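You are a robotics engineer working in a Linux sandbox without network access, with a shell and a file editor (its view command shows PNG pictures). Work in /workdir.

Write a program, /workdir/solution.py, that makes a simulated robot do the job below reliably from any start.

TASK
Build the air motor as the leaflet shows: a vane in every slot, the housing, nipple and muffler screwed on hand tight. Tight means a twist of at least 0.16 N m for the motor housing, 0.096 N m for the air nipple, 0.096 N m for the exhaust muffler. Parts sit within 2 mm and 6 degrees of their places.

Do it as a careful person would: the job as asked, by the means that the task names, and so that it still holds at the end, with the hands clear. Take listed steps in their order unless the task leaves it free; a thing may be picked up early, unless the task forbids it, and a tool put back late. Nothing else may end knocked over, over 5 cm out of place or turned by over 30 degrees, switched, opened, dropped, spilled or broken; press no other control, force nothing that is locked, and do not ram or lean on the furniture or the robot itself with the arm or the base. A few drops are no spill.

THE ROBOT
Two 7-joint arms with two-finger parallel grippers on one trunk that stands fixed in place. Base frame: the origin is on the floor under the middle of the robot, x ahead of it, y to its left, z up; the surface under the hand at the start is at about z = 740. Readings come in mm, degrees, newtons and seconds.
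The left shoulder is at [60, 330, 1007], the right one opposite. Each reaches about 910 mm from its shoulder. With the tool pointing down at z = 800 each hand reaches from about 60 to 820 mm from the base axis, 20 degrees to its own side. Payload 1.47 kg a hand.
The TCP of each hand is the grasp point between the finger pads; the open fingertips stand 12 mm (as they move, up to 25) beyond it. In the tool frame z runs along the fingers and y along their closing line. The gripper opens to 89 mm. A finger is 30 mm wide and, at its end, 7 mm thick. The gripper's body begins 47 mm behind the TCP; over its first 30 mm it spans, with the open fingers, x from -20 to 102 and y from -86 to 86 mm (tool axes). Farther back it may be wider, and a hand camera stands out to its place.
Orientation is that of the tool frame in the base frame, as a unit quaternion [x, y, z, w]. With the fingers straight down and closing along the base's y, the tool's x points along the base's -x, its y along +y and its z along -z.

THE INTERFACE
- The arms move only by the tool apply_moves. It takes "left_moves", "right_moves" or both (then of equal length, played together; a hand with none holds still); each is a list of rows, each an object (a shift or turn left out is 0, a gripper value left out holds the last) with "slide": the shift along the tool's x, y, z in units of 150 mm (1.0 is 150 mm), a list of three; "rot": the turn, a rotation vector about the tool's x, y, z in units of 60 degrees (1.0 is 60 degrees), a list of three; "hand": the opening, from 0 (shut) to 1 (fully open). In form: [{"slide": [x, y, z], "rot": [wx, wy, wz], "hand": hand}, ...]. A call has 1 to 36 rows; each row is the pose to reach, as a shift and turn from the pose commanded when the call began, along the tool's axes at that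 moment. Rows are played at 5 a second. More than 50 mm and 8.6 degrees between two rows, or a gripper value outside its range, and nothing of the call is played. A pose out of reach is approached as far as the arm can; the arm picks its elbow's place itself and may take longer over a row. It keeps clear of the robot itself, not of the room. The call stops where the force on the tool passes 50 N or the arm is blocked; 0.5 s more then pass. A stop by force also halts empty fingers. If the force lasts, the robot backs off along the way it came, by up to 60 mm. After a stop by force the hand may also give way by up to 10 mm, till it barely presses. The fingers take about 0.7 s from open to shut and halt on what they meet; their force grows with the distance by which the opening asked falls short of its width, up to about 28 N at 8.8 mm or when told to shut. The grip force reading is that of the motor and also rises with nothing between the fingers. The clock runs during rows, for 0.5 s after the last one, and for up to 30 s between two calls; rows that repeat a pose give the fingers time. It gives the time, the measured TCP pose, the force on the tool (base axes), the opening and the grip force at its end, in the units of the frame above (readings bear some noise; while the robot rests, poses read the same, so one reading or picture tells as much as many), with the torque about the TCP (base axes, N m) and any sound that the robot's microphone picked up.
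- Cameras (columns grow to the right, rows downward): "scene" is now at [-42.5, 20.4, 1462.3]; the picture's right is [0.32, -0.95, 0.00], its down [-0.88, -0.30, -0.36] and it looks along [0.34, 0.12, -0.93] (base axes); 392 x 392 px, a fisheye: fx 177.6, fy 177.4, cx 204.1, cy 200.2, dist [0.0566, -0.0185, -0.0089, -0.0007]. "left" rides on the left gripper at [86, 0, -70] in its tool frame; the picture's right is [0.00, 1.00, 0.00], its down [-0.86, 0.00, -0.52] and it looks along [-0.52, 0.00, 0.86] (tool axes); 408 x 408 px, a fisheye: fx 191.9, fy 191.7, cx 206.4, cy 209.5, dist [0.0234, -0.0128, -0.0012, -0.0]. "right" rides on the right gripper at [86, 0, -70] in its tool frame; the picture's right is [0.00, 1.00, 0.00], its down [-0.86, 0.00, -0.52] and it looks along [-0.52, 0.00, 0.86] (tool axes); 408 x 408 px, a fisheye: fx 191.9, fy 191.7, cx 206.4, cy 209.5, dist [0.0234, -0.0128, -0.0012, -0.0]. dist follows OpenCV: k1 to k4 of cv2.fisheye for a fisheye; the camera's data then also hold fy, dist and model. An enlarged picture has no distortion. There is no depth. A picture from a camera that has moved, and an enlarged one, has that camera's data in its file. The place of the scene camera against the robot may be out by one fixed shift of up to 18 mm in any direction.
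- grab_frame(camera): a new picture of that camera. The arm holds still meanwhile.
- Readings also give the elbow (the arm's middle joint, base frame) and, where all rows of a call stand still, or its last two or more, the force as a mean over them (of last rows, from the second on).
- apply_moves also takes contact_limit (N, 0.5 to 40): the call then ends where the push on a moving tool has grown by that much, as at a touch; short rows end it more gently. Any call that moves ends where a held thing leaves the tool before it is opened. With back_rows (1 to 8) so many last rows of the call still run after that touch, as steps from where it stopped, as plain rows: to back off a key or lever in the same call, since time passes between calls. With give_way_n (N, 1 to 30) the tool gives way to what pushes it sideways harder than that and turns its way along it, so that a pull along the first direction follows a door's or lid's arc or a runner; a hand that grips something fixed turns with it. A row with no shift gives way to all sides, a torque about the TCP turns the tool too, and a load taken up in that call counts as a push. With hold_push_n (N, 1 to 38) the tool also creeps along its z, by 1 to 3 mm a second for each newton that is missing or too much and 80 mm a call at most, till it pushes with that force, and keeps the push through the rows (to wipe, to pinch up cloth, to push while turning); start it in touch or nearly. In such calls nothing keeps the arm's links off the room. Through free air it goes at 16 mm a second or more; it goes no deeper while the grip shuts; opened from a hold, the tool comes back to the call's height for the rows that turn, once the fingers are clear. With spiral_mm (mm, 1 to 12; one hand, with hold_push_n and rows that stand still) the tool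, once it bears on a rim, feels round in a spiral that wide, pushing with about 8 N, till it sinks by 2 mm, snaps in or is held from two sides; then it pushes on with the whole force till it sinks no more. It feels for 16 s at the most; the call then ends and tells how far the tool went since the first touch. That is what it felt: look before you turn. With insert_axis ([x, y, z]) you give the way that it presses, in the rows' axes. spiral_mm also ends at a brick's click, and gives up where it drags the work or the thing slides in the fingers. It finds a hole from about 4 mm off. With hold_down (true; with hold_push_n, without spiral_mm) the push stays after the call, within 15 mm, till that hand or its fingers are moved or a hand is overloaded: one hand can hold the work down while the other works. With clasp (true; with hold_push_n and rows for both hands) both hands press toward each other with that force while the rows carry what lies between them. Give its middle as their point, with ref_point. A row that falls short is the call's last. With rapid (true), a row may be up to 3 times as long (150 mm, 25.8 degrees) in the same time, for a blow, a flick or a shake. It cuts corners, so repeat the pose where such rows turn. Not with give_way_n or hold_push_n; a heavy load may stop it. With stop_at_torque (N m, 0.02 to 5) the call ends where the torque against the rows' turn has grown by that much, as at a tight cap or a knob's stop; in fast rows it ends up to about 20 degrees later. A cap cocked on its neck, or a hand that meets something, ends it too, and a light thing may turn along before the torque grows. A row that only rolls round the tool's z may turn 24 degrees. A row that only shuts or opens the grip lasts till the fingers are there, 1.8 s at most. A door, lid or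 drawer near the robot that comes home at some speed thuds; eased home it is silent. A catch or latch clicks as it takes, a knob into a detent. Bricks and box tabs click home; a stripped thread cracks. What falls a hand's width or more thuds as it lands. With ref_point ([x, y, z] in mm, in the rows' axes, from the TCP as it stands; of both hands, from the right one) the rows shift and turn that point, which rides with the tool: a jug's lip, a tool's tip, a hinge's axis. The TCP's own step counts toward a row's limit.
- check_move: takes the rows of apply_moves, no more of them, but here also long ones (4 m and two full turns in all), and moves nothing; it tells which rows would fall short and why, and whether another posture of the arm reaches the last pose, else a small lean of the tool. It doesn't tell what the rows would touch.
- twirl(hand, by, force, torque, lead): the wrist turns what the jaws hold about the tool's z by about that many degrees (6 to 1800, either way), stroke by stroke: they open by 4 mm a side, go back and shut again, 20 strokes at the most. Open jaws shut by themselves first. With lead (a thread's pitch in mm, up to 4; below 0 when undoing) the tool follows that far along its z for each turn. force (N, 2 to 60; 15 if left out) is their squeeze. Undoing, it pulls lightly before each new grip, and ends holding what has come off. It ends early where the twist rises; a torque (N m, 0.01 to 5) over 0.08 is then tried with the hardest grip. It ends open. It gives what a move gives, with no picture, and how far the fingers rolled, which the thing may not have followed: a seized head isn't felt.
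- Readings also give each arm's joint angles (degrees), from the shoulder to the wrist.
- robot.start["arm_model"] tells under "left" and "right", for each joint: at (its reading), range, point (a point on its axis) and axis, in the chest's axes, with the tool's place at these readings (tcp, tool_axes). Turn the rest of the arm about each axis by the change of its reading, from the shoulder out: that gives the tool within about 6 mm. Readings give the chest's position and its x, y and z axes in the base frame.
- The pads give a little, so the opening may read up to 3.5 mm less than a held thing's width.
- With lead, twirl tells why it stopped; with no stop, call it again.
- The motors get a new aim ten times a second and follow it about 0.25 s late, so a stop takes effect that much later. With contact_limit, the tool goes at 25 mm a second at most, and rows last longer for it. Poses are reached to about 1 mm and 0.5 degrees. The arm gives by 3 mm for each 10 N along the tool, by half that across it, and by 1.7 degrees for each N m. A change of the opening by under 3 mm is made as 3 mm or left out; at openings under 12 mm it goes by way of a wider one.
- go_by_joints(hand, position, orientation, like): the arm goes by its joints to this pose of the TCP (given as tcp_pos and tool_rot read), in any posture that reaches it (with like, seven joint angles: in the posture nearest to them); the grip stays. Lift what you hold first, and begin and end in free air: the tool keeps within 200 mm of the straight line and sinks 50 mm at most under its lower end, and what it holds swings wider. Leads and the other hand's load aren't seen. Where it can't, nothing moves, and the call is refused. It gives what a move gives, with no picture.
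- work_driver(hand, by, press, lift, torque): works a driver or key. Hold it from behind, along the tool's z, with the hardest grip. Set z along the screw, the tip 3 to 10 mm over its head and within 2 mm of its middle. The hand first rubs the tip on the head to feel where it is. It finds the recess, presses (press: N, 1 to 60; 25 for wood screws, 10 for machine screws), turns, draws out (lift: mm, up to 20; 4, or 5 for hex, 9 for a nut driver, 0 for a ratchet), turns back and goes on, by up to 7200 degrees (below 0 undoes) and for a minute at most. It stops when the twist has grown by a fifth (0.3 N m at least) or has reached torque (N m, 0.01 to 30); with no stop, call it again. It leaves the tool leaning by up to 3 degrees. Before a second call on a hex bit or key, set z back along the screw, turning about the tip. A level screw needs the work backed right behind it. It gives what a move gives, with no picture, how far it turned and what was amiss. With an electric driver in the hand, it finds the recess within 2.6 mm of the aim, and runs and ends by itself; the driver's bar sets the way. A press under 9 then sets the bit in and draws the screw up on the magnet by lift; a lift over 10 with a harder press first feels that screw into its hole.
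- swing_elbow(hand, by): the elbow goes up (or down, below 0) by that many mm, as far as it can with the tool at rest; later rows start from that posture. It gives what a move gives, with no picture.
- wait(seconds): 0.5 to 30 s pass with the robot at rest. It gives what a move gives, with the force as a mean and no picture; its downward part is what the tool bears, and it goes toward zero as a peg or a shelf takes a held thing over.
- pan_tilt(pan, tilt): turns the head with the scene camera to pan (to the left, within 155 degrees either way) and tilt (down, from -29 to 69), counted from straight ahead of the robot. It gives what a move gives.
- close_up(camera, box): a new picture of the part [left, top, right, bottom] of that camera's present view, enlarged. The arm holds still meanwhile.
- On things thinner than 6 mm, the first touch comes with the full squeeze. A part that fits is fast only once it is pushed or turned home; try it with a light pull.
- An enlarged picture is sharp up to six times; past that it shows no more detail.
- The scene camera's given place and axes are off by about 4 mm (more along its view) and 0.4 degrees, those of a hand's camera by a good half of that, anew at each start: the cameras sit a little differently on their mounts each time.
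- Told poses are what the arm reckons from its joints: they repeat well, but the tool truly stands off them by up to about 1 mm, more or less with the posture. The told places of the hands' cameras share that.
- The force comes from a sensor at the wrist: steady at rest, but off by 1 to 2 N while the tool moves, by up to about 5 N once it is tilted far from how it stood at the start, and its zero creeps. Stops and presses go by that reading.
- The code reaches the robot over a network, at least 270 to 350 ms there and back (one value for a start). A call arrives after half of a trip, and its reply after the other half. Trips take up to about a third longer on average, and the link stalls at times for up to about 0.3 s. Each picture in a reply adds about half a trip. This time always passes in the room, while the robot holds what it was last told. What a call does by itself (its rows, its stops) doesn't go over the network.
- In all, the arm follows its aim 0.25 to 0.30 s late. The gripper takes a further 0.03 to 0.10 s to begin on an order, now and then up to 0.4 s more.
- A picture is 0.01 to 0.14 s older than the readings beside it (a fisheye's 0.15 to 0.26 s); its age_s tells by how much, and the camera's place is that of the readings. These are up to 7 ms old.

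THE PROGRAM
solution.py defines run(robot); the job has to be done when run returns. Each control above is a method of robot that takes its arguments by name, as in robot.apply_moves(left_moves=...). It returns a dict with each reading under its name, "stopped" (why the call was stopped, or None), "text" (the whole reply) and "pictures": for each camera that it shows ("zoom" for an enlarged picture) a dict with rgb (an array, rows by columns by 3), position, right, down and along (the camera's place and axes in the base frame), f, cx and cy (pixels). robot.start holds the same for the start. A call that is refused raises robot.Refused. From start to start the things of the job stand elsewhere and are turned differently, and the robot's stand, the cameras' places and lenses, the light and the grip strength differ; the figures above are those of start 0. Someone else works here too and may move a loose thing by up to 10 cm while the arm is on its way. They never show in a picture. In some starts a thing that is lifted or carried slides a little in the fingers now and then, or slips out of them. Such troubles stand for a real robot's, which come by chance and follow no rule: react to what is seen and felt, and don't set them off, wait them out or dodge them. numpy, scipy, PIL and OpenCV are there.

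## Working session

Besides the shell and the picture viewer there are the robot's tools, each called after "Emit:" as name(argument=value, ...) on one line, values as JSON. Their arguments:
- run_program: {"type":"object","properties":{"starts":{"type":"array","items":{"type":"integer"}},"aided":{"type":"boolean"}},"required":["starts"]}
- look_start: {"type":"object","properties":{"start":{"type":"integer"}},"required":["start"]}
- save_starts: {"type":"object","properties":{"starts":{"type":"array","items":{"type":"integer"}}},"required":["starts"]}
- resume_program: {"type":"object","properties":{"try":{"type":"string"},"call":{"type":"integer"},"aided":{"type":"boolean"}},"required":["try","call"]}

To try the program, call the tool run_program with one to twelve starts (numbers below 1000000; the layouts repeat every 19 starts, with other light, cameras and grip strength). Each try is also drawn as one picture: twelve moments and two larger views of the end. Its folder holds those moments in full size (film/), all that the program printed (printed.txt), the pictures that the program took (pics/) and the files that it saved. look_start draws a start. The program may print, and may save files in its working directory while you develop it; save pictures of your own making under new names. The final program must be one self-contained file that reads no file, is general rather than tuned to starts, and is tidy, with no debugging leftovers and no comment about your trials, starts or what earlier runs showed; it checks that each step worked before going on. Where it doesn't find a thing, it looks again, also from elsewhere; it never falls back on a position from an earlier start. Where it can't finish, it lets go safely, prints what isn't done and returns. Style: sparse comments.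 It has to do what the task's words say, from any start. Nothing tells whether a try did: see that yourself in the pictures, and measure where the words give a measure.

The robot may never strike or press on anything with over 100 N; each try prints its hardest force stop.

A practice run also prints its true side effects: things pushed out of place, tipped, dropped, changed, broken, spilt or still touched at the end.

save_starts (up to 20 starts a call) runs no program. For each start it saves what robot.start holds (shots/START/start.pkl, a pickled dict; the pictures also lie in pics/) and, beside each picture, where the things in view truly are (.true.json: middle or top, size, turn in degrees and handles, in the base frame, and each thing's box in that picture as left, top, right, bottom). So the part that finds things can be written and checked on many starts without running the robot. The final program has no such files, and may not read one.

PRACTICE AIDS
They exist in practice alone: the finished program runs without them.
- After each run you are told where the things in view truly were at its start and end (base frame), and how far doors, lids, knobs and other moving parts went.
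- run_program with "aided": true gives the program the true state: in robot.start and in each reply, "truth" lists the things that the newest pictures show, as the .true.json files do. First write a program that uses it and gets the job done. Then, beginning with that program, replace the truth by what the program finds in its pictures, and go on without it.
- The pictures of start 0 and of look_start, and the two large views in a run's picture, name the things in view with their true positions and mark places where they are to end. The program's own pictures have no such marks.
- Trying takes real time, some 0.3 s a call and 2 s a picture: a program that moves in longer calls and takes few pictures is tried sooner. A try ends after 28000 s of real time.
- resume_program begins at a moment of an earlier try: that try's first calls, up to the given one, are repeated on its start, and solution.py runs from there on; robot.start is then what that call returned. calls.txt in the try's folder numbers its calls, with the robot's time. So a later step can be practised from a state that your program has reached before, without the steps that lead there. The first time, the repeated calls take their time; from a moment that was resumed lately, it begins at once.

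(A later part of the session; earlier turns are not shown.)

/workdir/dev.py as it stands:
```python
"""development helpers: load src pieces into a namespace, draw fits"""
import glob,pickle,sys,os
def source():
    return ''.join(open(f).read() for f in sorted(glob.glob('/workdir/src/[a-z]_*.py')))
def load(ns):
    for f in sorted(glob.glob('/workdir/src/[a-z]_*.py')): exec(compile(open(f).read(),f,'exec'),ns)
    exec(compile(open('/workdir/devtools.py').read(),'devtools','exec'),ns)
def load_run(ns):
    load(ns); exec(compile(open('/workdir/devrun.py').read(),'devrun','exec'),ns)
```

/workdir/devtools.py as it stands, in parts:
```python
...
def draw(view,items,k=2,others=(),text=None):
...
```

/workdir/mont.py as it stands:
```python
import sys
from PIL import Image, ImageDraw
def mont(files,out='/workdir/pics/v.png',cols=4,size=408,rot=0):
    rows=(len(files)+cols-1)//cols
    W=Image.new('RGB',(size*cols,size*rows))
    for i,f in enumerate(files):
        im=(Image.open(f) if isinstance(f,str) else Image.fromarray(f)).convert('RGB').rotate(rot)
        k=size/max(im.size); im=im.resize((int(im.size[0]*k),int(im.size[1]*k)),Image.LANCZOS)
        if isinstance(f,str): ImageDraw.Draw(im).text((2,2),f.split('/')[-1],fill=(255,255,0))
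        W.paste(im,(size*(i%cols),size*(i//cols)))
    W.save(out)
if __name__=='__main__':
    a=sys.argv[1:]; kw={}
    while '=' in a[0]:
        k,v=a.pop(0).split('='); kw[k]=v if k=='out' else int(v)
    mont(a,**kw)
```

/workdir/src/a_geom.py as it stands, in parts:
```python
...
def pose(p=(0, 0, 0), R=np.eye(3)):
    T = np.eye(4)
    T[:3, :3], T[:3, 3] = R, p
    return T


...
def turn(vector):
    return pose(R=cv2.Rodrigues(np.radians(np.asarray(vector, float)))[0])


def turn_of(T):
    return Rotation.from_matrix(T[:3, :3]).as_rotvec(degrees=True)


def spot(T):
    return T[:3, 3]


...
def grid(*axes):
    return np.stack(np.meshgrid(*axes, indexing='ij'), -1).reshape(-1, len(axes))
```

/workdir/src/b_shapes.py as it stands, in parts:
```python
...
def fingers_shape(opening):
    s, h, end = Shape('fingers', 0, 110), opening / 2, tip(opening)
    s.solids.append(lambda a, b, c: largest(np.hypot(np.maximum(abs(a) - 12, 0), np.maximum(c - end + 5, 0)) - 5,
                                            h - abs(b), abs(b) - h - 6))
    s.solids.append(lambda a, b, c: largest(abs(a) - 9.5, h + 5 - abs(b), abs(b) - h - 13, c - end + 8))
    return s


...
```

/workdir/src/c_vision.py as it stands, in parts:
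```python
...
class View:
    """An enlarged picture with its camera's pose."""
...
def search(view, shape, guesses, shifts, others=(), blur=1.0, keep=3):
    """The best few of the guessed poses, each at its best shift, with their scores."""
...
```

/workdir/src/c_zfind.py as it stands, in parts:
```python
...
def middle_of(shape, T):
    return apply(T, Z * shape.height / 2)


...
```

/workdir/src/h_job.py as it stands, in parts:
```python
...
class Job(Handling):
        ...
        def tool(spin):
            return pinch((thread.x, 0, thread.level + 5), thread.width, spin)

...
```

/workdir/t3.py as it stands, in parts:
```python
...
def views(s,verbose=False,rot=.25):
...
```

Emit:
resume_program(try="020_start24", call=192)

```text
start 24: the program ran to its end; ended at 323 s after 0 calls; force stops 0; side effects: none; picture: runs/021_start24/film.png
truly, at the start (base frame, mm): motor bearing middle [580.0, -83.0, 768.0], turned -90.0 degrees; motor bearing middle [580.0, -139.0, 768.0], turned -90.0 degrees; cylinder liner middle [575.0, 322.0, 758.0], turned 114.0 degrees; slotted rotor middle [456.0, 78.0, 780.0], turned -16.0 degrees; rotor vane middle [460.0, 465.0, 762.0], turned 0.0 degrees; rotor vane middle [460.0, 429.0, 762.0], turned 0.0 degrees; rotor vane middle [460.0, 393.0, 762.0], turned 0.0 degrees; rotor vane middle [460.0, 357.0, 762.0], turned 0.0 degrees; rotor vane middle [460.0, 321.0, 762.0], turned 0.0 degrees; rotor vane middle [460.0, 285.0, 762.0], turned 0.0 degrees; end plate middle [461.0, 195.0, 747.0], turned -152.0 degrees; motor housing middle [424.0, -8.0, 774.0], turned -172.0 degrees; air nipple middle [410.0, -141.0, 748.0], turned 177.0 degrees; exhaust muffler middle [488.0, -83.0, 748.0], turned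 1.0 degrees; motor leaflet middle [745.0, 356.0, 873.0], turned -84.0 degrees; motor manifold middle [570.0, 130.0, 777.0], turned -90.0 degrees
truly, at the end (base frame, mm): motor bearing middle [570.0, 130.0, 770.0], turned 91.0 degrees; motor bearing middle [580.0, -139.0, 768.0], turned -90.0 degrees; cylinder liner middle [570.0, 130.0, 792.0], turned -91.0 degrees; slotted rotor middle [570.0, 130.0, 806.0], turned 165.0 degrees; rotor vane middle [460.0, 285.0, 762.0], turned 0.0 degrees; end plate middle [461.0, 195.0, 747.0], turned -152.0 degrees; motor housing middle [424.0, -8.0, 774.0], turned -172.0 degrees; air nipple middle [410.0, -141.0, 748.0], turned 177.0 degrees; exhaust muffler middle [488.0, -83.0, 748.0], turned 1.0 degrees; motor manifold middle [570.0, 130.0, 777.0], turned -90.0 degrees; motor leaflet middle [745.0, 356.0, 873.0], turned -84.0 degrees; fuse leaflet middle [776.0, -90.0, 873.0], turned 90.0 degrees
t: 323.3
left_tcp_pos: [545.3, 129.9, 890.4]
left_tool_rot: [-0.16, 0.987, -0.001, 0.003]
left_ft_force: [0.0, 0.4, 0.0]
left_ft_torque: [-0.05, -0.02, -0.01]
left_opening: 12.9
left_grasp_force: 0.0
left_joint angles: [-97.7, -91.6, 70.1, 105.0, 86.5, 109.4, 175.4]
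left_elbow: [148.0, 46.0, 1017.0]
left hand out of reach, approached as far as the arm can: row 1 (row 1: joint 7 at its end (1 is at the shoulder); short by 13.0 mm and 8.0 degrees)
right_tcp_pos: [299.3, -449.3, 1000.0]
right_tool_rot: [0.708, 0.706, -0.001, 0.0]
right_ft_force: [-0.1, 0.0, -0.3]
right_ft_torque: [-0.01, -0.02, 0.01]
right_opening: 88.8
right_grasp_force: 0.0
right_joint angles: [-25.0, -42.6, -1.0, 147.2, -0.9, 75.4, -115.5]
right_elbow: [-85.0, -263.1, 1258.1]
left joints allow a turn about the tool's z of: [350.0, 0.0]
chest position: [-0.1, 0.0, 1006.9]
chest axes: [[1.0, 0.0, 0.0], [0.0, 1.0, 0.0], [0.
```

```bash
cd /workdir && ls runs/020_start21/ | tr '\n' ' ' | head -c 300; python3 mont.py cols=4 size=440 runs/020_start21/o279.jpg runs/020_start23/o167.jpg runs/020_start24/o184.jpg runs/020_start21/o275.jpg runs/020_start19/o054.jpg runs/020_start25/o013.jpg runs/020_start26/o020.jpg runs/020_start23/o095.jpg
```

```text
calls.txt film film.png log.txt o011.jpg o012.jpg o013.jpg o014.jpg o015.jpg o016.jpg o020.jpg o021.jpg o022.jpg o029.jpg o032.jpg o044.jpg o045.jpg o048.jpg o049.jpg o057.jpg o058.jpg o062.jpg o070.jpg o071.jpg o074.jpg o075.jpg o083.jpg o084.jpg o087.jpg o096.jpg o097.jpg o100.jpg o101.jpg o106.jp
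```

View /workdir/pics/v.png

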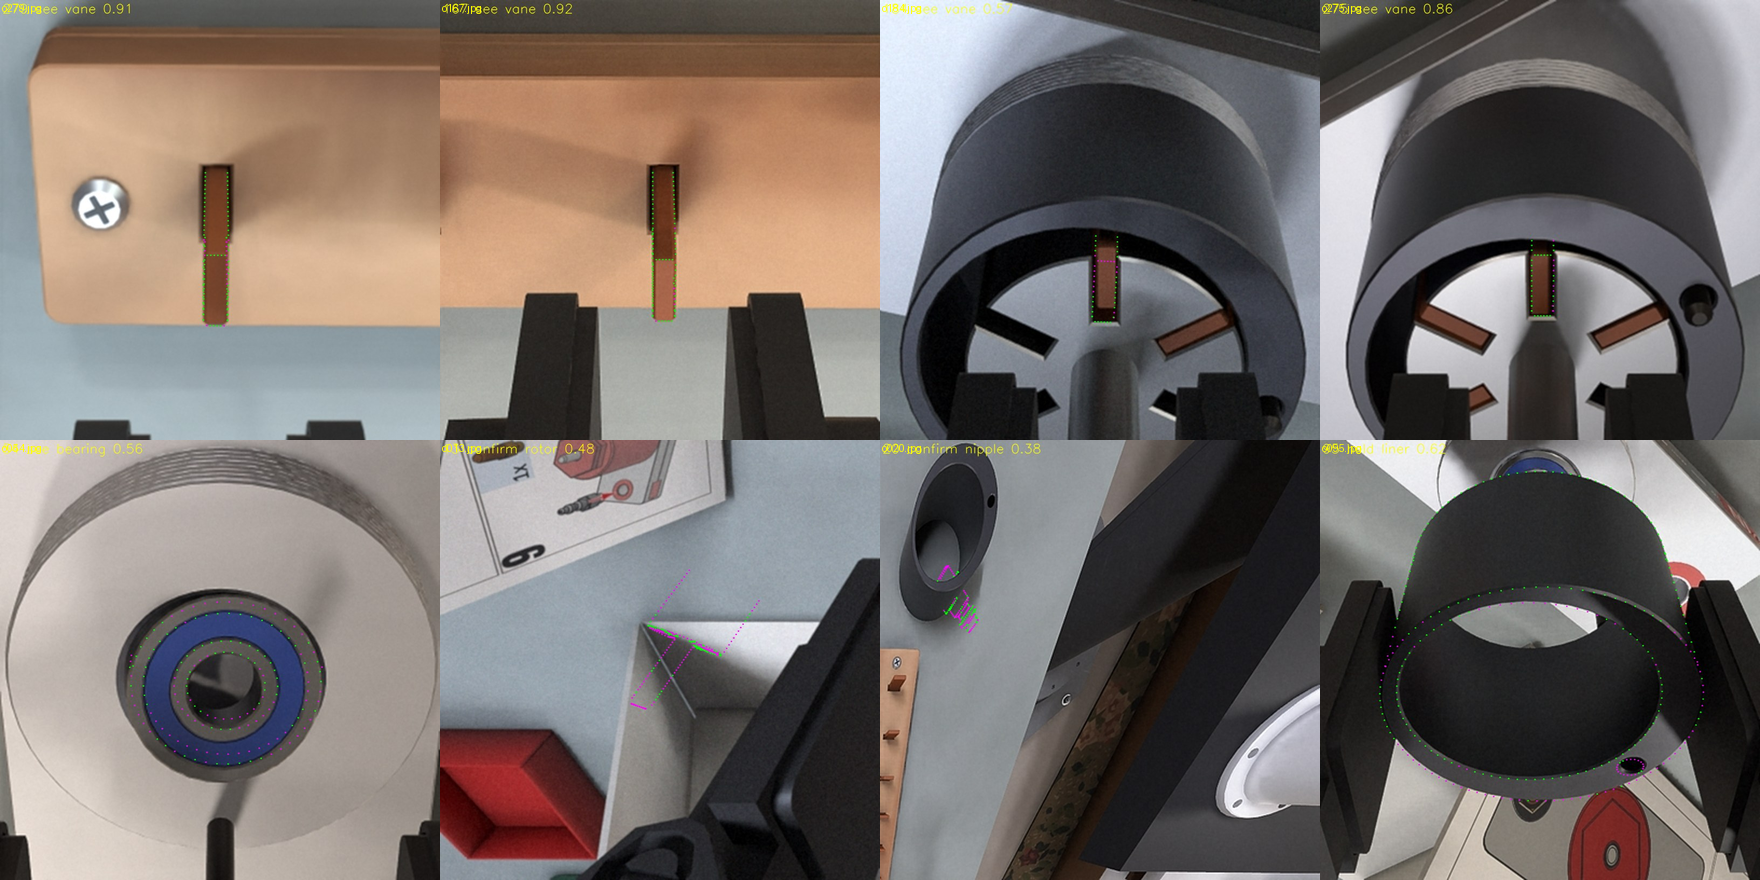

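```bash
cd /workdir && cat > t11.py <<'EOF'
import dev; dev.load(globals())
import glob,sys,time
from mont import mont
SH={s.name:s for s in (BEARING,LINER,ROTOR,VANE,PLATE,HOUSING,NIPPLE,MUFFLER)}
ims=[]
for f in sorted(glob.glob(sys.argv[1]+'/views.pkl')):
  for n,kind,name,d,T0,T1,others,arms in pickle.load(open(f,'rb')):
    if kind!='held': continue
    v=View(*d); sh=SH[name]; tool,op=min(arms,key=lambda a:norm(spot(a[0])-spot(T0))); axes=tool[:3,:3]; others=[(fingers_shape(round(op)),tool)]
    t=time.time(); mid=middle_of(sh,T0)
    base=max((fit([v],sh,T0,(1.5,1,.6,.7,1.5,1),others,r,axes=axes) for r in(1,2.5)),key=lambda i:i[1])
    guesses=[pose(mid)@turn(axes[:,1]*a)@pose(-mid)@T0 for a in range(-20,21,4)]
    starts=search(v,sh,guesses,grid(np.arange(-6,6.1,1),[0],np.arange(-8,10.1,1))@axes.T,others,.5,4)
    wide=max((fit([v],sh,T,(3,1,3,.7,5,1),others,1.5,axes=axes) for _,T in starts),key=lambda i:i[1])
    def s(b): return f'{b[1]:.2f} {((middle_of(sh,b[0])-mid)@axes).round(1)} {(turn_of(b[0]@inv(T0))@axes).round(1)}'
    if wide[1]>base[1]+.02 or norm(middle_of(sh,wide[0])-middle_of(sh,base[0]))>1: print(f[5:-10],n,name,s(base),'|',s(wide),f'{time.time()-t:.1f}s'); ims.append(draw(v,[(sh,wide[0])],2,others,f'{f[5:-10]} {n}'))
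mont(ims[:12],cols=4,size=440)
EOF
python3 t11.py 'runs/020_start2[1345]'
```

```text
020_start21 48 bearing 0.69 [ 0.2  0.  -0.2] [-0.1  0.1 -0. ] | 0.70 [-0.6  0.1  0.6] [-0.1 -0.5 -0. ] 0.1s
020_start21 96 rotor 0.82 [-0.2 -0.   0.2] [-0.  -0.8 -0.2] | 0.84 [-0.7 -0.   1.2] [ 0.   0.4 -0.2] 0.1s
020_start21 100 rotor 0.79 [ 0.1 -0.2 -0. ] [0.2 0.2 0. ] | 0.82 [-0.4  0.2  1.1] [-0.3  1.3 -0.3] 0.1s
020_start21 126 vane 0.65 [-0. -0.  0.] [ 0. -1.  0.] | 0.67 [ 6.4  0.3 -4. ] [-0.1  8.9 -0.1] 0.1s
020_start21 131 vane 0.76 [-0. -0. -0.] [-0.   0.7  0. ] | 0.73 [-2.4  0.   2.4] [-0.  3.  0.] 0.1s
020_start21 153 vane 0.74 [-0.4 -0.   0.2] [ 0.  -0.6 -0. ] | 0.67 [-5.9  0.   5.8] [ 0.   4.9 -0. ] 0.1s
020_start21 158 vane 0.66 [0.1 0.  0. ] [-0.  -0.2  0. ] | 0.90 [ 8.   0.3 -9.7] [-0.  17.9  0. ] 0.1s
020_start21 181 vane 0.75 [-0.2  0.2  0.1] [-0.  -0.6 -0. ] | 0.72 [-4.7  0.2  4.9] [-0.   3.9 -0. ] 0.1s
020_start21 186 vane 0.72 [-0.2 -0.1 -0.5] [ 0.   2.7 -0. ] | 0.80 [-5.9  0.   5.3] [-0.   9.8 -0. ] 0.1s
020_start21 196 vane 0.60 [0.1 0.2 0.1] [-0.  -0.5  0. ] | 0.76 [-1.3  0.2 -2.2] [-0.  15.2  0. ] 0.1s
020_start21 225 vane 0.69 [-0.2  0.   0.1] [ 0.  -0.7 -0. ] | 0.64 [-5.8  0.1  5.8] [-0.  5.  0.] 0.1s
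020_start21 230 vane 0.59 [-0.   0.  -0.1] [ 0.   0.4 -0. ] | 0.78 [-0.2 -0.1 -3.8] [ 0. 15. -0.] 0.1s
020_start21 258 vane 0.71 [-0.2  0.1  0. ] [-0.  -0.5  0. ] | 0.44 [ 6.9  0.3 10.5] [-0.6  6.3  0.3] 0.1s
020_start21 263 vane 0.62 [ 0.1  0.4 -0. ] [-0.1  0.2  0.1] | 0.79 [-0.1  0.3 -3.7] [-0.1 14.7  0. ] 0.1s
020_start23 53 bearing 0.91 [-0.  0.  0.] [-0.  -0.1 -0. ] | 0.92 [-0.8  0.   0.8] [-0.  -0.9  0. ] 0.1s
020_start23 95 liner 0.62 [ 0.5 -0.   1.3] [ 0.   3.1 -0.2] | 0.72 [0.2 0.1 1.9] [ 0.2  3.2 -0.1] 0.1s
020_start23 147 vane 0.60 [-0.3 -0.   0. ] [-0.  -0.4  0. ] | 0.59 [-4.9  0.   5.1] [-0.  4.  0.] 0.1s
020_start23 152 vane 0.63 [-0.5 -0.  -0.4] [-0.   2.6  0. ] | 0.80 [ 0.1  0.  -5.2] [-0.  16.8  0. ] 0.1s
020_start24 103 rotor 0.76 [-0.2 -0.1  0.1] [ 0.3 -0.1  0.4] | 0.76 [-0.5 -0.1  1.4] [0.3 2.1 0.5] 0.2s
020_start24 107 rotor 0.77 [ 0. -0.  0.] [0.1 0.1 0.2] | 0.77 [-0.3 -0.   1.2] [0.1 1.8 0.2] 0.1s
020_start24 129 vane 0.65 [-0.3 -0.3  0.2] [ 0.  -0.3 -0. ] | 0.43 [ 7.4 -0.4 -4.1] [-0.1 19.8 -0.1] 0.1s
020_start24 134 vane 0.78 [-0.1  0.   0.1] [-0.   0.1  0. ] | 0.85 [ 0.5  0.1 -4.8] [-0.  14.7  0. ] 0.1s
020_start24 144 vane 0.64 [-0.1  0.2  0.1] [-0.  0.  0.] | 0.79 [  9.9   0.1 -11.8] [-0.  17.7 -0.1] 0.1s
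020_start24 167 vane 0.49 [-0.4 -0.   0. ] [ 0.  -0.5 -0. ] | 0.52 [-5.8  0.   5.5] [ 0.   5.4 -0. ] 0.1s
020_start24 172 vane 0.62 [ 0.   0.  -0.1] [-0.   0.4  0. ] | 0.71 [ 5.5  0.  -8.1] [ 0.  16.3 -0. ] 0.1s
```

```bash
cd /workdir && ls && wc -l src/*.py && cat src/a_geom.py src/b_shapes.py
```

```text
__pycache__
cal.py
dev.py
devrun.py
devtools.py
fake.py
full.py
kin.py
layouts.py
lib0.py
mont.py
old
par.sh
pics
runs
shots
solution.py
src
start0
t1.py
t10.py
t11.py
t2.py
t3.py
t4.py
t5.py
t6.py
t7.py
t8.py
t9.py
   78 src/a_geom.py
  191 src/b_shapes.py
  177 src/c_vision.py
   90 src/c_zfind.py
  176 src/d_arm.py
  212 src/e_cell.py
   85 src/f_plan.py
  103 src/g_hands.py
  235 src/h_job.py
 1347 total
"""Builds the air motor with two arms, guided by edge models of the parts in the hand cameras."""
import math
from collections import namedtuple
from functools import cached_property, lru_cache, reduce
from itertools import product

import cv2
import numpy as np
from scipy.spatial.transform import Rotation

inv = np.linalg.inv
norm = np.linalg.norm
X, Y, Z = np.eye(3)


class Trouble(Exception):
    """A step did not work and may be tried again."""


# ---------------------------------------------------------------- poses (4 x 4, mm and degrees)

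def pose(p=(0, 0, 0), R=np.eye(3)):
    T = np.eye(4)
    T[:3, :3], T[:3, 3] = R, p
    return T


def shift(x=0.0, y=0.0, z=0.0):
    return pose((x, y, z))


def turn(vector):
    return pose(R=cv2.Rodrigues(np.radians(np.asarray(vector, float)))[0])


def turn_of(T):
    return Rotation.from_matrix(T[:3, :3]).as_rotvec(degrees=True)


def spot(T):
    return T[:3, 3]


def apply(T, points):
    return np.asarray(points, float) @ T[:3, :3].T + spot(T)


def unit(v):
    return v / (norm(v, axis=-1, keepdims=True) + 1e-12)


def angle(a, b):
    return math.degrees(math.acos(np.clip(unit(a) @ unit(b), -1, 1)))


def heading(v):
    return math.degrees(math.atan2(v[1], v[0]))


def tilt(T):
    return angle(T[:3, 2], Z)


def wrap(degrees, period=360):
    return (degrees + period / 2) % period - period / 2


def aim(yaw=0.0, pitch=0.0):
    """Tool turned downward; at yaw 0 the camera is on the -x side and pitch leans the fingers to +x."""
    return turn(Z * yaw) @ turn(Y * (180 - pitch))


def yaw_of(tool):
    return heading(tool[:3, 1]) - 90


def grid(*axes):
    return np.stack(np.meshgrid(*axes, indexing='ij'), -1).reshape(-1, len(axes))


# ---------------------------------------------------------------- shapes

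def largest(*values):
    return reduce(np.maximum, values)


class Shape:
    """A thing in its own frame: solids for sight lines and clearance, edges for finding it in pictures."""

    def __init__(self, name, height=0.0, radius=0.0, period=360):
        self.name, self.height, self.radius, self.period = name, height, radius, period
        self.solids, self.flanks, self.edges = [], [], []

    def tube(self, r, z0, z1, bore=-99, x=0.0, bore_x=0.0, outlined=True):
        self.solids.append(lambda a, b, c: largest(np.hypot(a - x, b) - r, bore - np.hypot(a - bore_x, b), z0 - c, c - z1))
        if outlined:
            self.flanks.append((x, r, z0, r, z1))
        return self

    def lathe(self, *profile):
        radii, levels = zip(*profile)
        self.solids.append(lambda a, b, c: largest(np.hypot(a, b) - np.interp(c, levels, radii), levels[0] - c, c - levels[-1]))
        self.flanks += [(0, *low, *high) for low, high in zip(profile, profile[1:])]
        for r, z in profile:
            self.ring(z, r)
        return self

    def block(self, xs, ys, zs):
        self.solids.append(lambda a, b, c: largest(xs[0] - a, a - xs[1], ys[0] - b, b - ys[1], zs[0] - c, c - zs[1]))
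        return self

    def hexagon(self, across, z0, z1, levels):
        self.solids.append(lambda a, b, c: largest(np.maximum(abs(b), abs(a) * 0.866 + abs(b) * 0.5) - across / 2,
                                                   z0 - c, c - z1))
        corners = [turn(Z * 60 * k)[:3, 0] * across / math.sqrt(3) for k in range(7)]
        for a, b in zip(corners, corners[1:]):
            for z in levels:
                self.line(a + Z * z, b + Z * z)
            self.line(a + Z * z0, a + Z * z1)
        return self

    def ring(self, z, *radii, x=0.0):
        for r in radii:
            a = np.linspace(0, 2 * np.pi, int(14 + 3 * r), endpoint=False)
            self.edges.append(np.c_[x + r * np.cos(a), r * np.sin(a), z + 0 * a, -np.sin(a), np.cos(a), 0 * a])
        return self

    def line(self, a, b, step=1.3):
        self.edges.append(line(a, b, step))
        return self

    def distance(self, points):
        return reduce(np.minimum, [solid(*np.moveaxis(points, -1, 0)) for solid in self.solids])

    def outline(self, eye):
        """Points and directions of all edges, with the flanks of round solids as seen from eye."""
        rows = list(self.edges)
        for x, r0, z0, r1, z1 in self.flanks:
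            d = eye - X * x
            lean = (r0 + (r1 - r0) * (d[2] - z0) / (z1 - z0)) / (norm(d[:2]) + 1e-6)
            for side in (-1, 1) if abs(lean) < 0.9 else ():
                out = turn(Z * (heading(d) + side * math.degrees(math.acos(lean))))[:3, 0]
                rows.append(line(X * x + out * r0 + Z * z0, X * x + out * r1 + Z * z1, 1.3 + r0 / 25))
        return np.vstack(rows)


def line(a, b, step):
    a, b = np.array(a, float), np.array(b, float)
    n = max(1, int(norm(b - a) / step))
    along = (np.arange(n)[:, None] + 1) / (n + 1)
    return np.c_[a + along * (b - a), np.tile(unit(b - a), (n, 1))]


# Heights above the manifold's foot; its x axis points to the dowel pin and the red IN port.
DECK, BOSS, PIN_TOP, PIN_X, PORT_X = 22.0, 34.0, 74.8, 24.65, 66.15


def manifold_shape():
    s = Shape('manifold', BOSS, 86).block((-82, 82), (-33, 33), (0, DECK))
    s.tube(29, DECK, BOSS, bore=13.1, outlined=False).tube(1.9, BOSS, PIN_TOP, x=PIN_X)
    s.ring(BOSS - 0.35, 28.62, 14.2)
    for k in (-1, 1):
        s.ring(DECK, 13.15, 7.9, x=k * PORT_X)
        s.line((-77, k * 32.85, DECK), (77, k * 32.85, DECK), 2.5).line((k * 81.9, -28, DECK), (k * 81.9, 28, DECK), 2.5)
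    return s


def rotor_shape():
    s = Shape('rotor', 79.4, 20, 60).tube(5, 0, 7.6, outlined=False).tube(20, 7.6, 43.2).tube(4.95, 43.2, 78.3)
    s.ring(79.4, 3.6)
    for k in range(6):
        T = turn(Z * 60 * k)
        s.line(*apply(T, [(8.83, -2.05, 43.2), (8.83, 2.05, 43.2)]), 1.0)
        for y in (-2.05, 2.05):
            s.line(*apply(T, [(8.83, y, 43.2), (19.6, y, 43.2)]), 1.0)
        a = np.radians(np.linspace(10, 50, 8) + 60 * k)
        s.edges.append(np.c_[19.7 * np.cos(a), 19.7 * np.sin(a), 43.2 + 0 * a, -np.sin(a), np.cos(a), 0 * a])
    return s


def vane_shape():
    s = Shape('vane', 35.6, 5.2, 180).block((-5, 5), (-1.5, 1.5), (0, 35.6))
    for k, z in product((-1, 1), (0, 35.6)):
        s.line((-5, 1.5 * k, z), (5, 1.5 * k, z), 0.9).line((5 * k, -1.5, z), (5 * k, 1.5, z), 0.5)
    for x, y in product((-5, 5), (-1.5, 1.5)):
        s.line((x, y, 0), (x, y, 35.6))
    return s


def fitting_shape(name, *top):
    s = Shape(name, top[-1][1], 10, 60).lathe((5.1, 0), (6.2, 1.2), (6.2, 8.8)).lathe(*top)
    return s.hexagon(17.05, 8.8, 20.1, (9.67, 19.35))


def rack_shape(long, wide, high):
    s = Shape('rack', high, long + 5, 180).block((-wide, wide), (-long, long), (0, high))
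    for k in (-1, 1):
        s.line((k * wide, -long, high), (k * wide, long, high), 4).line((-wide, k * long, high), (wide, k * long, high))
    return s


def stand_shape(lean):
    """The room that a leaflet stand takes behind its front edge."""
    s = Shape('stand', 0, 500).line((0, -150, 0), (0, 150, 0), 3)
    s.solids.append(lambda a, b, c: largest((np.minimum(lean * c, 120) - a) / math.hypot(1, lean), abs(b) - 260, c - 270))
    return s


MANIFOLD = manifold_shape()
BEARING = Shape('bearing', 8, 13, 0).tube(13, 0, 8, bore=5).ring(8, 12.66, 11.0, 6.91, 5.23)
LINER = (Shape('liner', 36, 28.9).tube(28.85, 0, 36, bore=23.5, bore_x=-3.04)
         .ring(36, 28.85).ring(36, 23.5, x=-3.04).ring(36, 2.63, x=PIN_X).ring(0, 28.85))
ROTOR = rotor_shape()
VANE = vane_shape()
PLATE = (Shape('end plate', 14.2, 28.9).tube(28.8, 0, 6, bore=5.4, outlined=False)
         .tube(17, 6, 13.4, bore=13.1).tube(16.2, 13, 14.2, bore=14, outlined=False)
         .ring(6, 28.52, 5.9).ring(14.2, 16.13, 14.09).ring(6, 2.68, x=PIN_X))
HOUSING = (Shape('housing', 68.6, 32.4, 60).tube(32.35, 0, 56).hexagon(44.6, 56, 68.6, (68.6,))
           .ring(68.6, 6.47).ring(55.5, 32.35).ring(0, 32.35))
NIPPLE = fitting_shape('nipple', (6, 20.1), (6, 27.1), (4, 29.1), (4, 32.1), (5.85, 34.1), (5.85, 37.1), (4, 39.1), (4, 44.1))
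MUFFLER = fitting_shape('muffler', (7.75, 20.1), (6.2, 39.8), (4.5, 42.1))
VANE_RACK = rack_shape(115, 19.7, 16.5)
BEARING_RACK = rack_shape(135.3, 28.1, 15)
RACK_PLACES = {VANE_RACK: [(VANE, shift(y=y, z=3.9)) for y in range(-90, 91, 36)],
               BEARING_RACK: [(BEARING, shift(y=y, z=24)) for y in (42.5, -13.5)]}
LEAFLET = stand_shape(0.24)
LEAFLET_BACK = stand_shape(0.8)


def tip(opening):
    """How far the fingertips stand beyond the TCP."""
    return math.sqrt(55 ** 2 - (opening / 2 - 9.03) ** 2) - 29.84


def open_fingers_shape():
    s = Shape('fingers')
    for k in (-1, 1):
        s.line((-13.5, 44.06 * k, -16), (-13.5, 44.06 * k, 6)).line((-9, 44.06 * k, 10), (9, 44.06 * k, 10))
        s.line((17.5, 50.44 * k, -6), (17.5, 50.44 * k, 5)).line((9.5, 57.3 * k, -17), (9.5, 57.3 * k, -5))
        s.line((16.2, 46.2 * k, 9.35), (16.2, 49.9 * k, 9.35), 0.4)
    return s


OPEN_FINGERS = open_fingers_shape()


@lru_cache(maxsize=None)
def fingers_shape(opening):
    s, h, end = Shape('fingers', 0, 110), opening / 2, tip(opening)
    s.solids.append(lambda a, b, c: largest(np.hypot(np.maximum(abs(a) - 12, 0), np.maximum(c - end + 5, 0)) - 5,
                                            h - abs(b), abs(b) - h - 6))
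    s.solids.append(lambda a, b, c: largest(abs(a) - 9.5, h + 5 - abs(b), abs(b) - h - 13, c - end + 8))
    return s


@lru_cache(maxsize=None)
def hand_points(opening):
    """The surface of fingers, links, gripper body, camera and wrist in the tool frame."""
    h, end, span = opening / 2, tip(opening), np.linspace
    corner = [(k * (11.5 + 5 * math.cos(a)), end - 5 + 5 * math.sin(a)) for k in (-1, 1) for a in span(0, np.pi / 2, 5)]
    plate = np.r_[corner, grid(span(-9, 9, 7), [end]), grid(span(-16.5, 16.5, 11), end - span(5, 38, 11))]
    side = np.vstack([np.insert(plate, 1, y, 1) for y in (h, h + 6)]
                     + [grid(span(-9.5, 9.5, 5), [h + 13], end - span(8, 40, 9)),
                        grid(span(-18, 18, 4), span(h, h + 20, 4), [end - 40]),
                        grid(span(-18, 18, 4), span(8, 57 + 0.33 * opening, 9), [-24, -38])])
    a = span(0, 2 * np.pi, 24, endpoint=False)
    wrist = [np.c_[48 * np.cos(a), 48 * np.sin(a), z + 0 * a] for z in span(-110, -290, 8)]
    return np.vstack([side, side * [1, -1, 1], grid(span(-21, 21, 5), span(-55, 55, 11), [-47, -75, -100]),
                      grid(span(30, 103, 7), span(-25, 25, 5), [-47, -75, -100]), *wrist])
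```

```bash
cd /workdir && cat src/c_vision.py src/c_zfind.py
```

```text
# ---------------------------------------------------------------- pictures

SIGHT = 0.8 + 160 * np.linspace(0, 1, 60) ** 1.6
SIGHT_GAP = np.minimum(SIGHT / 4 - 0.5, 0.8)


class View:
    """An enlarged picture with its camera's pose."""

    def __init__(self, picture, camera, fingers=()):
        self.rgb, self.camera, self.fingers = picture['rgb'], camera, fingers
        self.f, self.centre = picture['f'], np.array([picture['cx'], picture['cy']])
        self.size = self.rgb.shape[0]
        self.image = cv2.GaussianBlur(self.rgb.astype(np.float32), (0, 0), 0.8)
        gx, gy = (cv2.Sobel(self.image, cv2.CV_32F, *d) / 8 for d in ((1, 0), (0, 1)))
        self.slope = np.sqrt((gx * gx + gy * gy).sum(2))
        self.grain = max(0.6, float(np.percentile(self.slope, 30)))
        doubled = np.dstack([(gx * gx - gy * gy).sum(2), 2 * (gx * gy).sum(2)])
        self.flow = doubled / (self.slope ** 2 + (4 * self.grain) ** 2)[..., None]
        self.flows = {0: self.flow}

    def project(self, points):
        Q = (points - spot(self.camera)) @ self.camera[:3, :3]
        return self.centre + self.f * Q[..., :2] / np.maximum(Q[..., 2:], 1)

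    def on_level(self, pixels, z):
        rays = np.insert((pixels - self.centre) / self.f, 2, 1, -1) @ self.camera[:3, :3].T
        return spot(self.camera) + rays * (z - self.camera[2, 3]) / np.minimum(rays[..., 2:], -0.05)

    def scale(self, point):
        """Pixels per mm at a point."""
        return self.f / max(30, (point - spot(self.camera)) @ self.camera[:3, 2])

    def shows(self, pixels, margin=3):
        return ((pixels > margin) & (pixels < self.size - 1 - margin)).all(-1)

    @cached_property
    def colours(self):
        """How much each pixel has of each colour, judged against the grey of the bench."""
        logs = np.log(self.image + 6)
        grey = np.ptp(logs, axis=2) < 0.35
        r, g, b = np.moveaxis(logs - (np.median(logs[grey], 0) if grey.any() else 0), 2, 0)
        plain = cv2.erode((abs(r - b) < 0.3).astype(np.uint8), np.ones((5, 5)))
        masks = {'red': (r - g > 0.2) & (r - g > 2 * (g - b)), 'blue': b - r > 0.18,
                 'brass': (g - b > 0.25) & (r - g < 0.7),
                 'brown': (r - b > 0.3) & (r - g > 0.12) & (r - g < 2.5 * (g - b) + 0.3),
                 'bright': np.clip(2.5 * g, 0, 1) * plain, 'dark': np.clip(-1.5 * g - 0.2, 0, 1) * plain,
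                 'steel': np.clip(self.slope / (10 * self.grain) - 0.4, 0, 1) * plain}
        return {name: mask.astype(np.float32) for name, mask in masks.items()}

    @cached_property
    def past_fingers(self):
        """1 for the pixels that no finger covers."""
        mask = np.ones(self.slope.shape, np.uint8)
        for points in self.fingers:
            cv2.fillConvexPoly(mask, cv2.convexHull(self.project(points).astype(np.int32)), 0)
        return cv2.erode(mask, np.ones((9, 9)))

    def share(self, colour, points):
        """The share of the points that have the colour."""
        pixels = self.project(np.asarray(points))[None]
        return float((sample(self.colours[colour], pixels) * self.shows(pixels)).mean())

    def blurred_flow(self, blur):
        blur = round(blur * 2) / 2
        if blur not in self.flows:
            self.flows[blur] = cv2.GaussianBlur(self.flow * self.past_fingers[..., None], (0, 0), blur)
        return self.flows[blur]

    def unhidden(self, points, things, gap=SIGHT_GAP):
        """Which points have a free line of sight past the things."""
        sight = points[:, None] + unit(spot(self.camera) - points)[:, None] * SIGHT[:, None]
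        clear = np.ones(len(points), bool)
        for shape, T in things:
            near = clear & (norm(points - spot(T), axis=1) < shape.radius + shape.height + SIGHT[-1])
            if near.any() and shape.solids:
                clear[near] = (shape.distance(apply(inv(T), sight[near])) > gap).all(1)
        return clear

    def edges(self, shape, T, others=()):
        """The shape's edge points (and directions) that neither it nor the others hide."""
        rows = shape.outline(apply(inv(T), spot(self.camera)))
        rows = rows[self.shows(self.project(apply(T, rows[:, :3])), -20)]
        rows = rows[self.unhidden(apply(T, rows[:, :3]), [(shape, T)], -0.25)]
        return rows[self.unhidden(apply(T, rows[:, :3]), others)]

    def trace(self, rows, T):
        """Edge points in the base frame, their pixels and the edges' normals in the picture."""
        points = apply(T, rows[:, :3])
        pixels = self.project(points)
        along = unit(self.project(points + 0.1 * rows[:, 3:] @ T[:3, :3].T) - pixels)
        return points, pixels, along[:, ::-1] * [1, -1]

    def nearest_edges(self, pixels, normals, reach):
        """Offset along each normal to the best edge in reach, and whether there is one."""
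        steps = np.arange(-math.ceil(reach) - 1, math.ceil(reach) + 1.1, 0.5)
        across = pixels[:, None] + steps[:, None] * normals[:, None]
        along = (normals[:, ::-1] * [1, -1])[:, None]
        profile = sum(sample(self.image, across + k * along) for k in (-2, -1, 0, 1, 2)) / 5
        g, steps = norm(profile[:, 2:] - profile[:, :-2], axis=2), steps[2:-2]
        a, b, c = g[:, :-2], g[:, 1:-1], g[:, 2:]
        worth = np.where((b > a) & (b >= c) & (b > 2.5 * self.grain), np.sqrt(b) * np.exp(-(steps / reach) ** 2), 0)
        best = np.arange(len(pixels)), worth.argmax(1)
        a, b, c = a[best], b[best], c[best]
        offsets = steps[best[1]] + 0.25 * (a - c) / np.minimum(a - 2 * b + c, -1e-6)
        return offsets, (worth[best] > 0) & self.shows(pixels)

    def match(self, rows, T, shifts=np.zeros((1, 3)), blur=0.0):
        """How well the picture's edges run along the model's (-1 to 1), for each shift of it."""
        points, _, normals = self.trace(rows, T)
        pixels = self.project(points + shifts[:, None])
        doubled = np.c_[normals[:, 0] ** 2 - normals[:, 1] ** 2, 2 * normals.prod(1)]
        return ((sample(self.blurred_flow(blur), pixels) * doubled).sum(2) * self.shows(pixels)).mean(1)


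def sample(image, pixels):
    pixels = pixels.astype(np.float32)
    return cv2.remap(image, pixels[..., 0], pixels[..., 1], cv2.INTER_LINEAR, borderMode=cv2.BORDER_REPLICATE)


def fit(views, shape, T, spread, others=(), reach=2.0, prior=None, axes=np.eye(3)):
    """Pose that lays the shape's edges on the pictures' edges, and how well they agree.

    spread says how far (along and about the given axes) the shape's middle may lie from the prior pose."""
    prior = T if prior is None else prior
    middle = Z * shape.height / 2
    frame = np.kron(np.eye(2), axes)
    stiffness = frame @ np.diag(1 / np.square(spread)) @ frame.T
    for k, part in enumerate((1, 0.7, 0.5, 0.35, 0.25, 0.15, 0, 0)):
        if k in (0, 3, 6):
            seen = [(view, view.edges(shape, T, others)) for view in views]
            seen = [(view, rows) for view, rows in seen if len(rows) > 8]
        if not seen:
            return T, 0.0
        centre, slopes, misses, widths = apply(T, middle), [], [], []
        for view, rows in seen:
            points, pixels, normals = view.trace(rows, T)
            width = float(np.clip(part * reach * view.scale(centre), 2, 30))
            offsets, found = view.nearest_edges(pixels, normals, width)
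            g = np.stack([((view.project(points + 0.01 * e) - pixels) * normals).sum(1) * 100 for e in np.eye(3)], 1)
            slopes.append(np.c_[g, np.radians(np.cross(points - centre, g))][found])
            misses.append(offsets[found])
            widths.append(np.full(found.sum(), width / 3))
        J, miss, width = np.vstack(slopes), np.concatenate(misses), np.concatenate(widths)
        off = np.r_[centre - apply(prior, middle), turn_of(T @ inv(prior))]
        step = np.zeros(6)
        for _ in range(4):
            weight = 25 / (len(miss) + 30) / (1 + ((miss - J @ step) / width) ** 2)
            step = np.linalg.solve(J.T @ (weight[:, None] * J) + stiffness, J.T @ (weight * miss) - stiffness @ off)
        T = pose(centre + step[:3]) @ turn(step[3:]) @ pose(-centre) @ T
    return T, float(np.mean([view.match(rows, T)[0] for view, rows in seen]))


def search(view, shape, guesses, shifts, others=(), blur=1.0, keep=3):
    """The best few of the guessed poses, each at its best shift, with their scores."""
    found = []
    for T in guesses:
        rows = view.edges(shape, T, others)
        if len(rows) > 12:
            scores = view.match(rows[::1 + len(rows) // 120], T, shifts, blur * view.scale(spot(T)))
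            found.append((scores.max(), pose(shifts[scores.argmax()]) @ T))
    return sorted(found, key=lambda item: -item[0])[:keep]


def disc(radius, step):
    points = grid(*[np.arange(-(radius // step), radius // step + 1) * step] * 2, [0])
    return points[norm(points, axis=1) <= radius]


def locate(view, shape, guesses, radius, spread, others=()):
    """Pose and score of a shape that stands within radius of one of the guesses."""
    step = max(0.6, radius / 14)
    starts = search(view, shape, guesses, disc(radius, step), others, step / 2)
    fits = [fit([view], shape, T, spread, others, 0.6 + step) for _, T in starts]
    return max(fits, key=lambda item: item[1], default=(guesses[0], 0.0))


# ---------------------------------------------------------------- finding things on the bench

def spins(period, step):
    return [turn(Z * a) for a in np.arange(0, period or 1, step)]


def resting(shape, lean, height, rolls=(0,), step=7.5):
    """Poses of a shape that leans over by an angle, with its middle at a height above the origin."""
    return [S @ shift(z=height) @ turn(X * lean) @ turn(Z * roll) @ shift(z=-shape.height / 2)
            for S in spins(360, step) for roll in rolls]


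# How each thing shows up from afar: its colour, the level and size of that patch, and its poses about the patch.
LOOKS = {
    MANIFOLD: ('bright', DECK, 60, spins(180, 5)),
    VANE_RACK: ('brown', 16, 90, [turn(Z * a) for a in range(-6, 7, 2)]),
    BEARING_RACK: ('brown', 15, 100, [turn(Z * a) for a in range(-6, 7, 2)]),
    HOUSING: ('red', 40, 36, spins(60, 10)),
    PLATE: ('brass', 8, 29, [shift()]),
    LINER: ('dark', 20, 32, spins(360, 45)),
    ROTOR: ('steel', 38, 24, spins(60, 10) + resting(ROTOR, 27, 37.6, (0, 20, 40), 30)),
    MUFFLER: ('brass', 9, 15, resting(MUFFLER, 96, 8.2)),
    NIPPLE: ('steel', 9, 15, resting(NIPPLE, 90, 8.5, (0, 30))),
    BEARING: ('blue', 8, 12, [shift()]),
}
IN_RING = Shape('ring').ring(DECK, 10.5, x=PORT_X).edges[0][:, :3]


def middle_of(shape, T):
    return apply(T, Z * shape.height / 2)


def sure(shape):
    """The score from which a fit is believed; the nipple is nearly as grey as the bench."""
    return 0.36 if shape is NIPPLE else 0.45


def leeway(T):
    """How far a thing that rests on the bench may differ from a pose that was tried."""
    return (9, 9, 0.15, 0.2, 0.2, 15) if tilt(T) < 5 else (9, 9, 0.7, 3, 3, 15)


def find_hole(view, shape, T):
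    """Turns a liner or end plate to where the picture shows its dowel hole."""
    level = 36 if shape is LINER else 6
    hole = Shape('hole').ring(level, 2.65, x=PIN_X).edges[0]
    return max((T @ S for S in spins(360, 2)), key=lambda S: view.match(hole, S, blur=view.scale(spot(S)) * 0.3)[0])


def patches(view, colour, bench, level, size, wanted, known, count):
    """The most telling patches of a colour and size that the known things don't account for."""
    span = np.arange(-400, 400, 2.0)
    cells = view.on_level(np.full(2, view.size / 2), bench + level) + grid(span, span, [0]).reshape(len(span), -1, 3)
    pixels = view.project(cells)
    mask = sample(view.colours[colour] * view.past_fingers, pixels) * view.shows(pixels) * wanted(cells)
    mask[mask > 0] *= view.unhidden(view.on_level(pixels[mask > 0], bench), known, 3)
    patch = cv2.GaussianBlur(mask, (0, 0), size / 3.3) - cv2.GaussianBlur(mask, (0, 0), size / 1.6)
    peaks = (patch == cv2.dilate(patch, np.ones((size // 2 * 2 + 1,) * 2))) & (patch > 0.02)
    return cells[peaks][np.argsort(-patch[peaks])[:count]]


def recognise(view, shape, seed, radius, known=()):
    """Score and pose of the shape resting within radius of a point of the bench."""
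    step = float(np.clip(max(2.2 / view.scale(seed), radius / 16), 1, 4))
    found = [(0.0, pose(seed))]
    for _, T in search(view, shape, [pose(seed) @ T for T in LOOKS[shape][3]], disc(radius, step), (), step / 2, 6):
        if shape in (LINER, PLATE):
            T = find_hole(view, shape, fit([view], shape, T, leeway(T), known, 0.6 + step)[0])
        T, score = fit([view], shape, T, leeway(T), known, 0.6 + step)
        if shape is MANIFOLD:
            T = max((T, T @ turn(Z * 180)), key=lambda S: view.share('red', apply(S, IN_RING)))
        found.append((score, T))
    return max(found, key=lambda item: item[0])


def detect(view, shape, bench, wanted, known=(), count=3):
    """Scores and poses of what may be the shape, wherever in the picture wanted(points) holds."""
    colour, level, size, _ = LOOKS[shape]
    for x, y, _ in patches(view, colour, bench, level, size, wanted, known, count):
        yield recognise(view, shape, np.array([x, y, bench]), 6 + 0.7 * min(shape.radius, 90), known)


def find_stand(view, shape, near):
    """A leaflet stand by its front edge: the first of the clearest long edges behind the given point."""
    offsets, yaws = np.arange(0, 140.0, 0.5), np.arange(-22, 22.1, 0.5)
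    scores = np.array([view.match(shape.edges[0], pose(near) @ turn(Z * yaw), offsets[:, None] * X) for yaw in yaws])
    first = np.argmax(scores.max(0) > 0.96 * scores.max())
    return scores.max(), pose(near + X * (offsets[first] - 4)) @ turn(Z * yaws[scores[:, first].argmax()])
```

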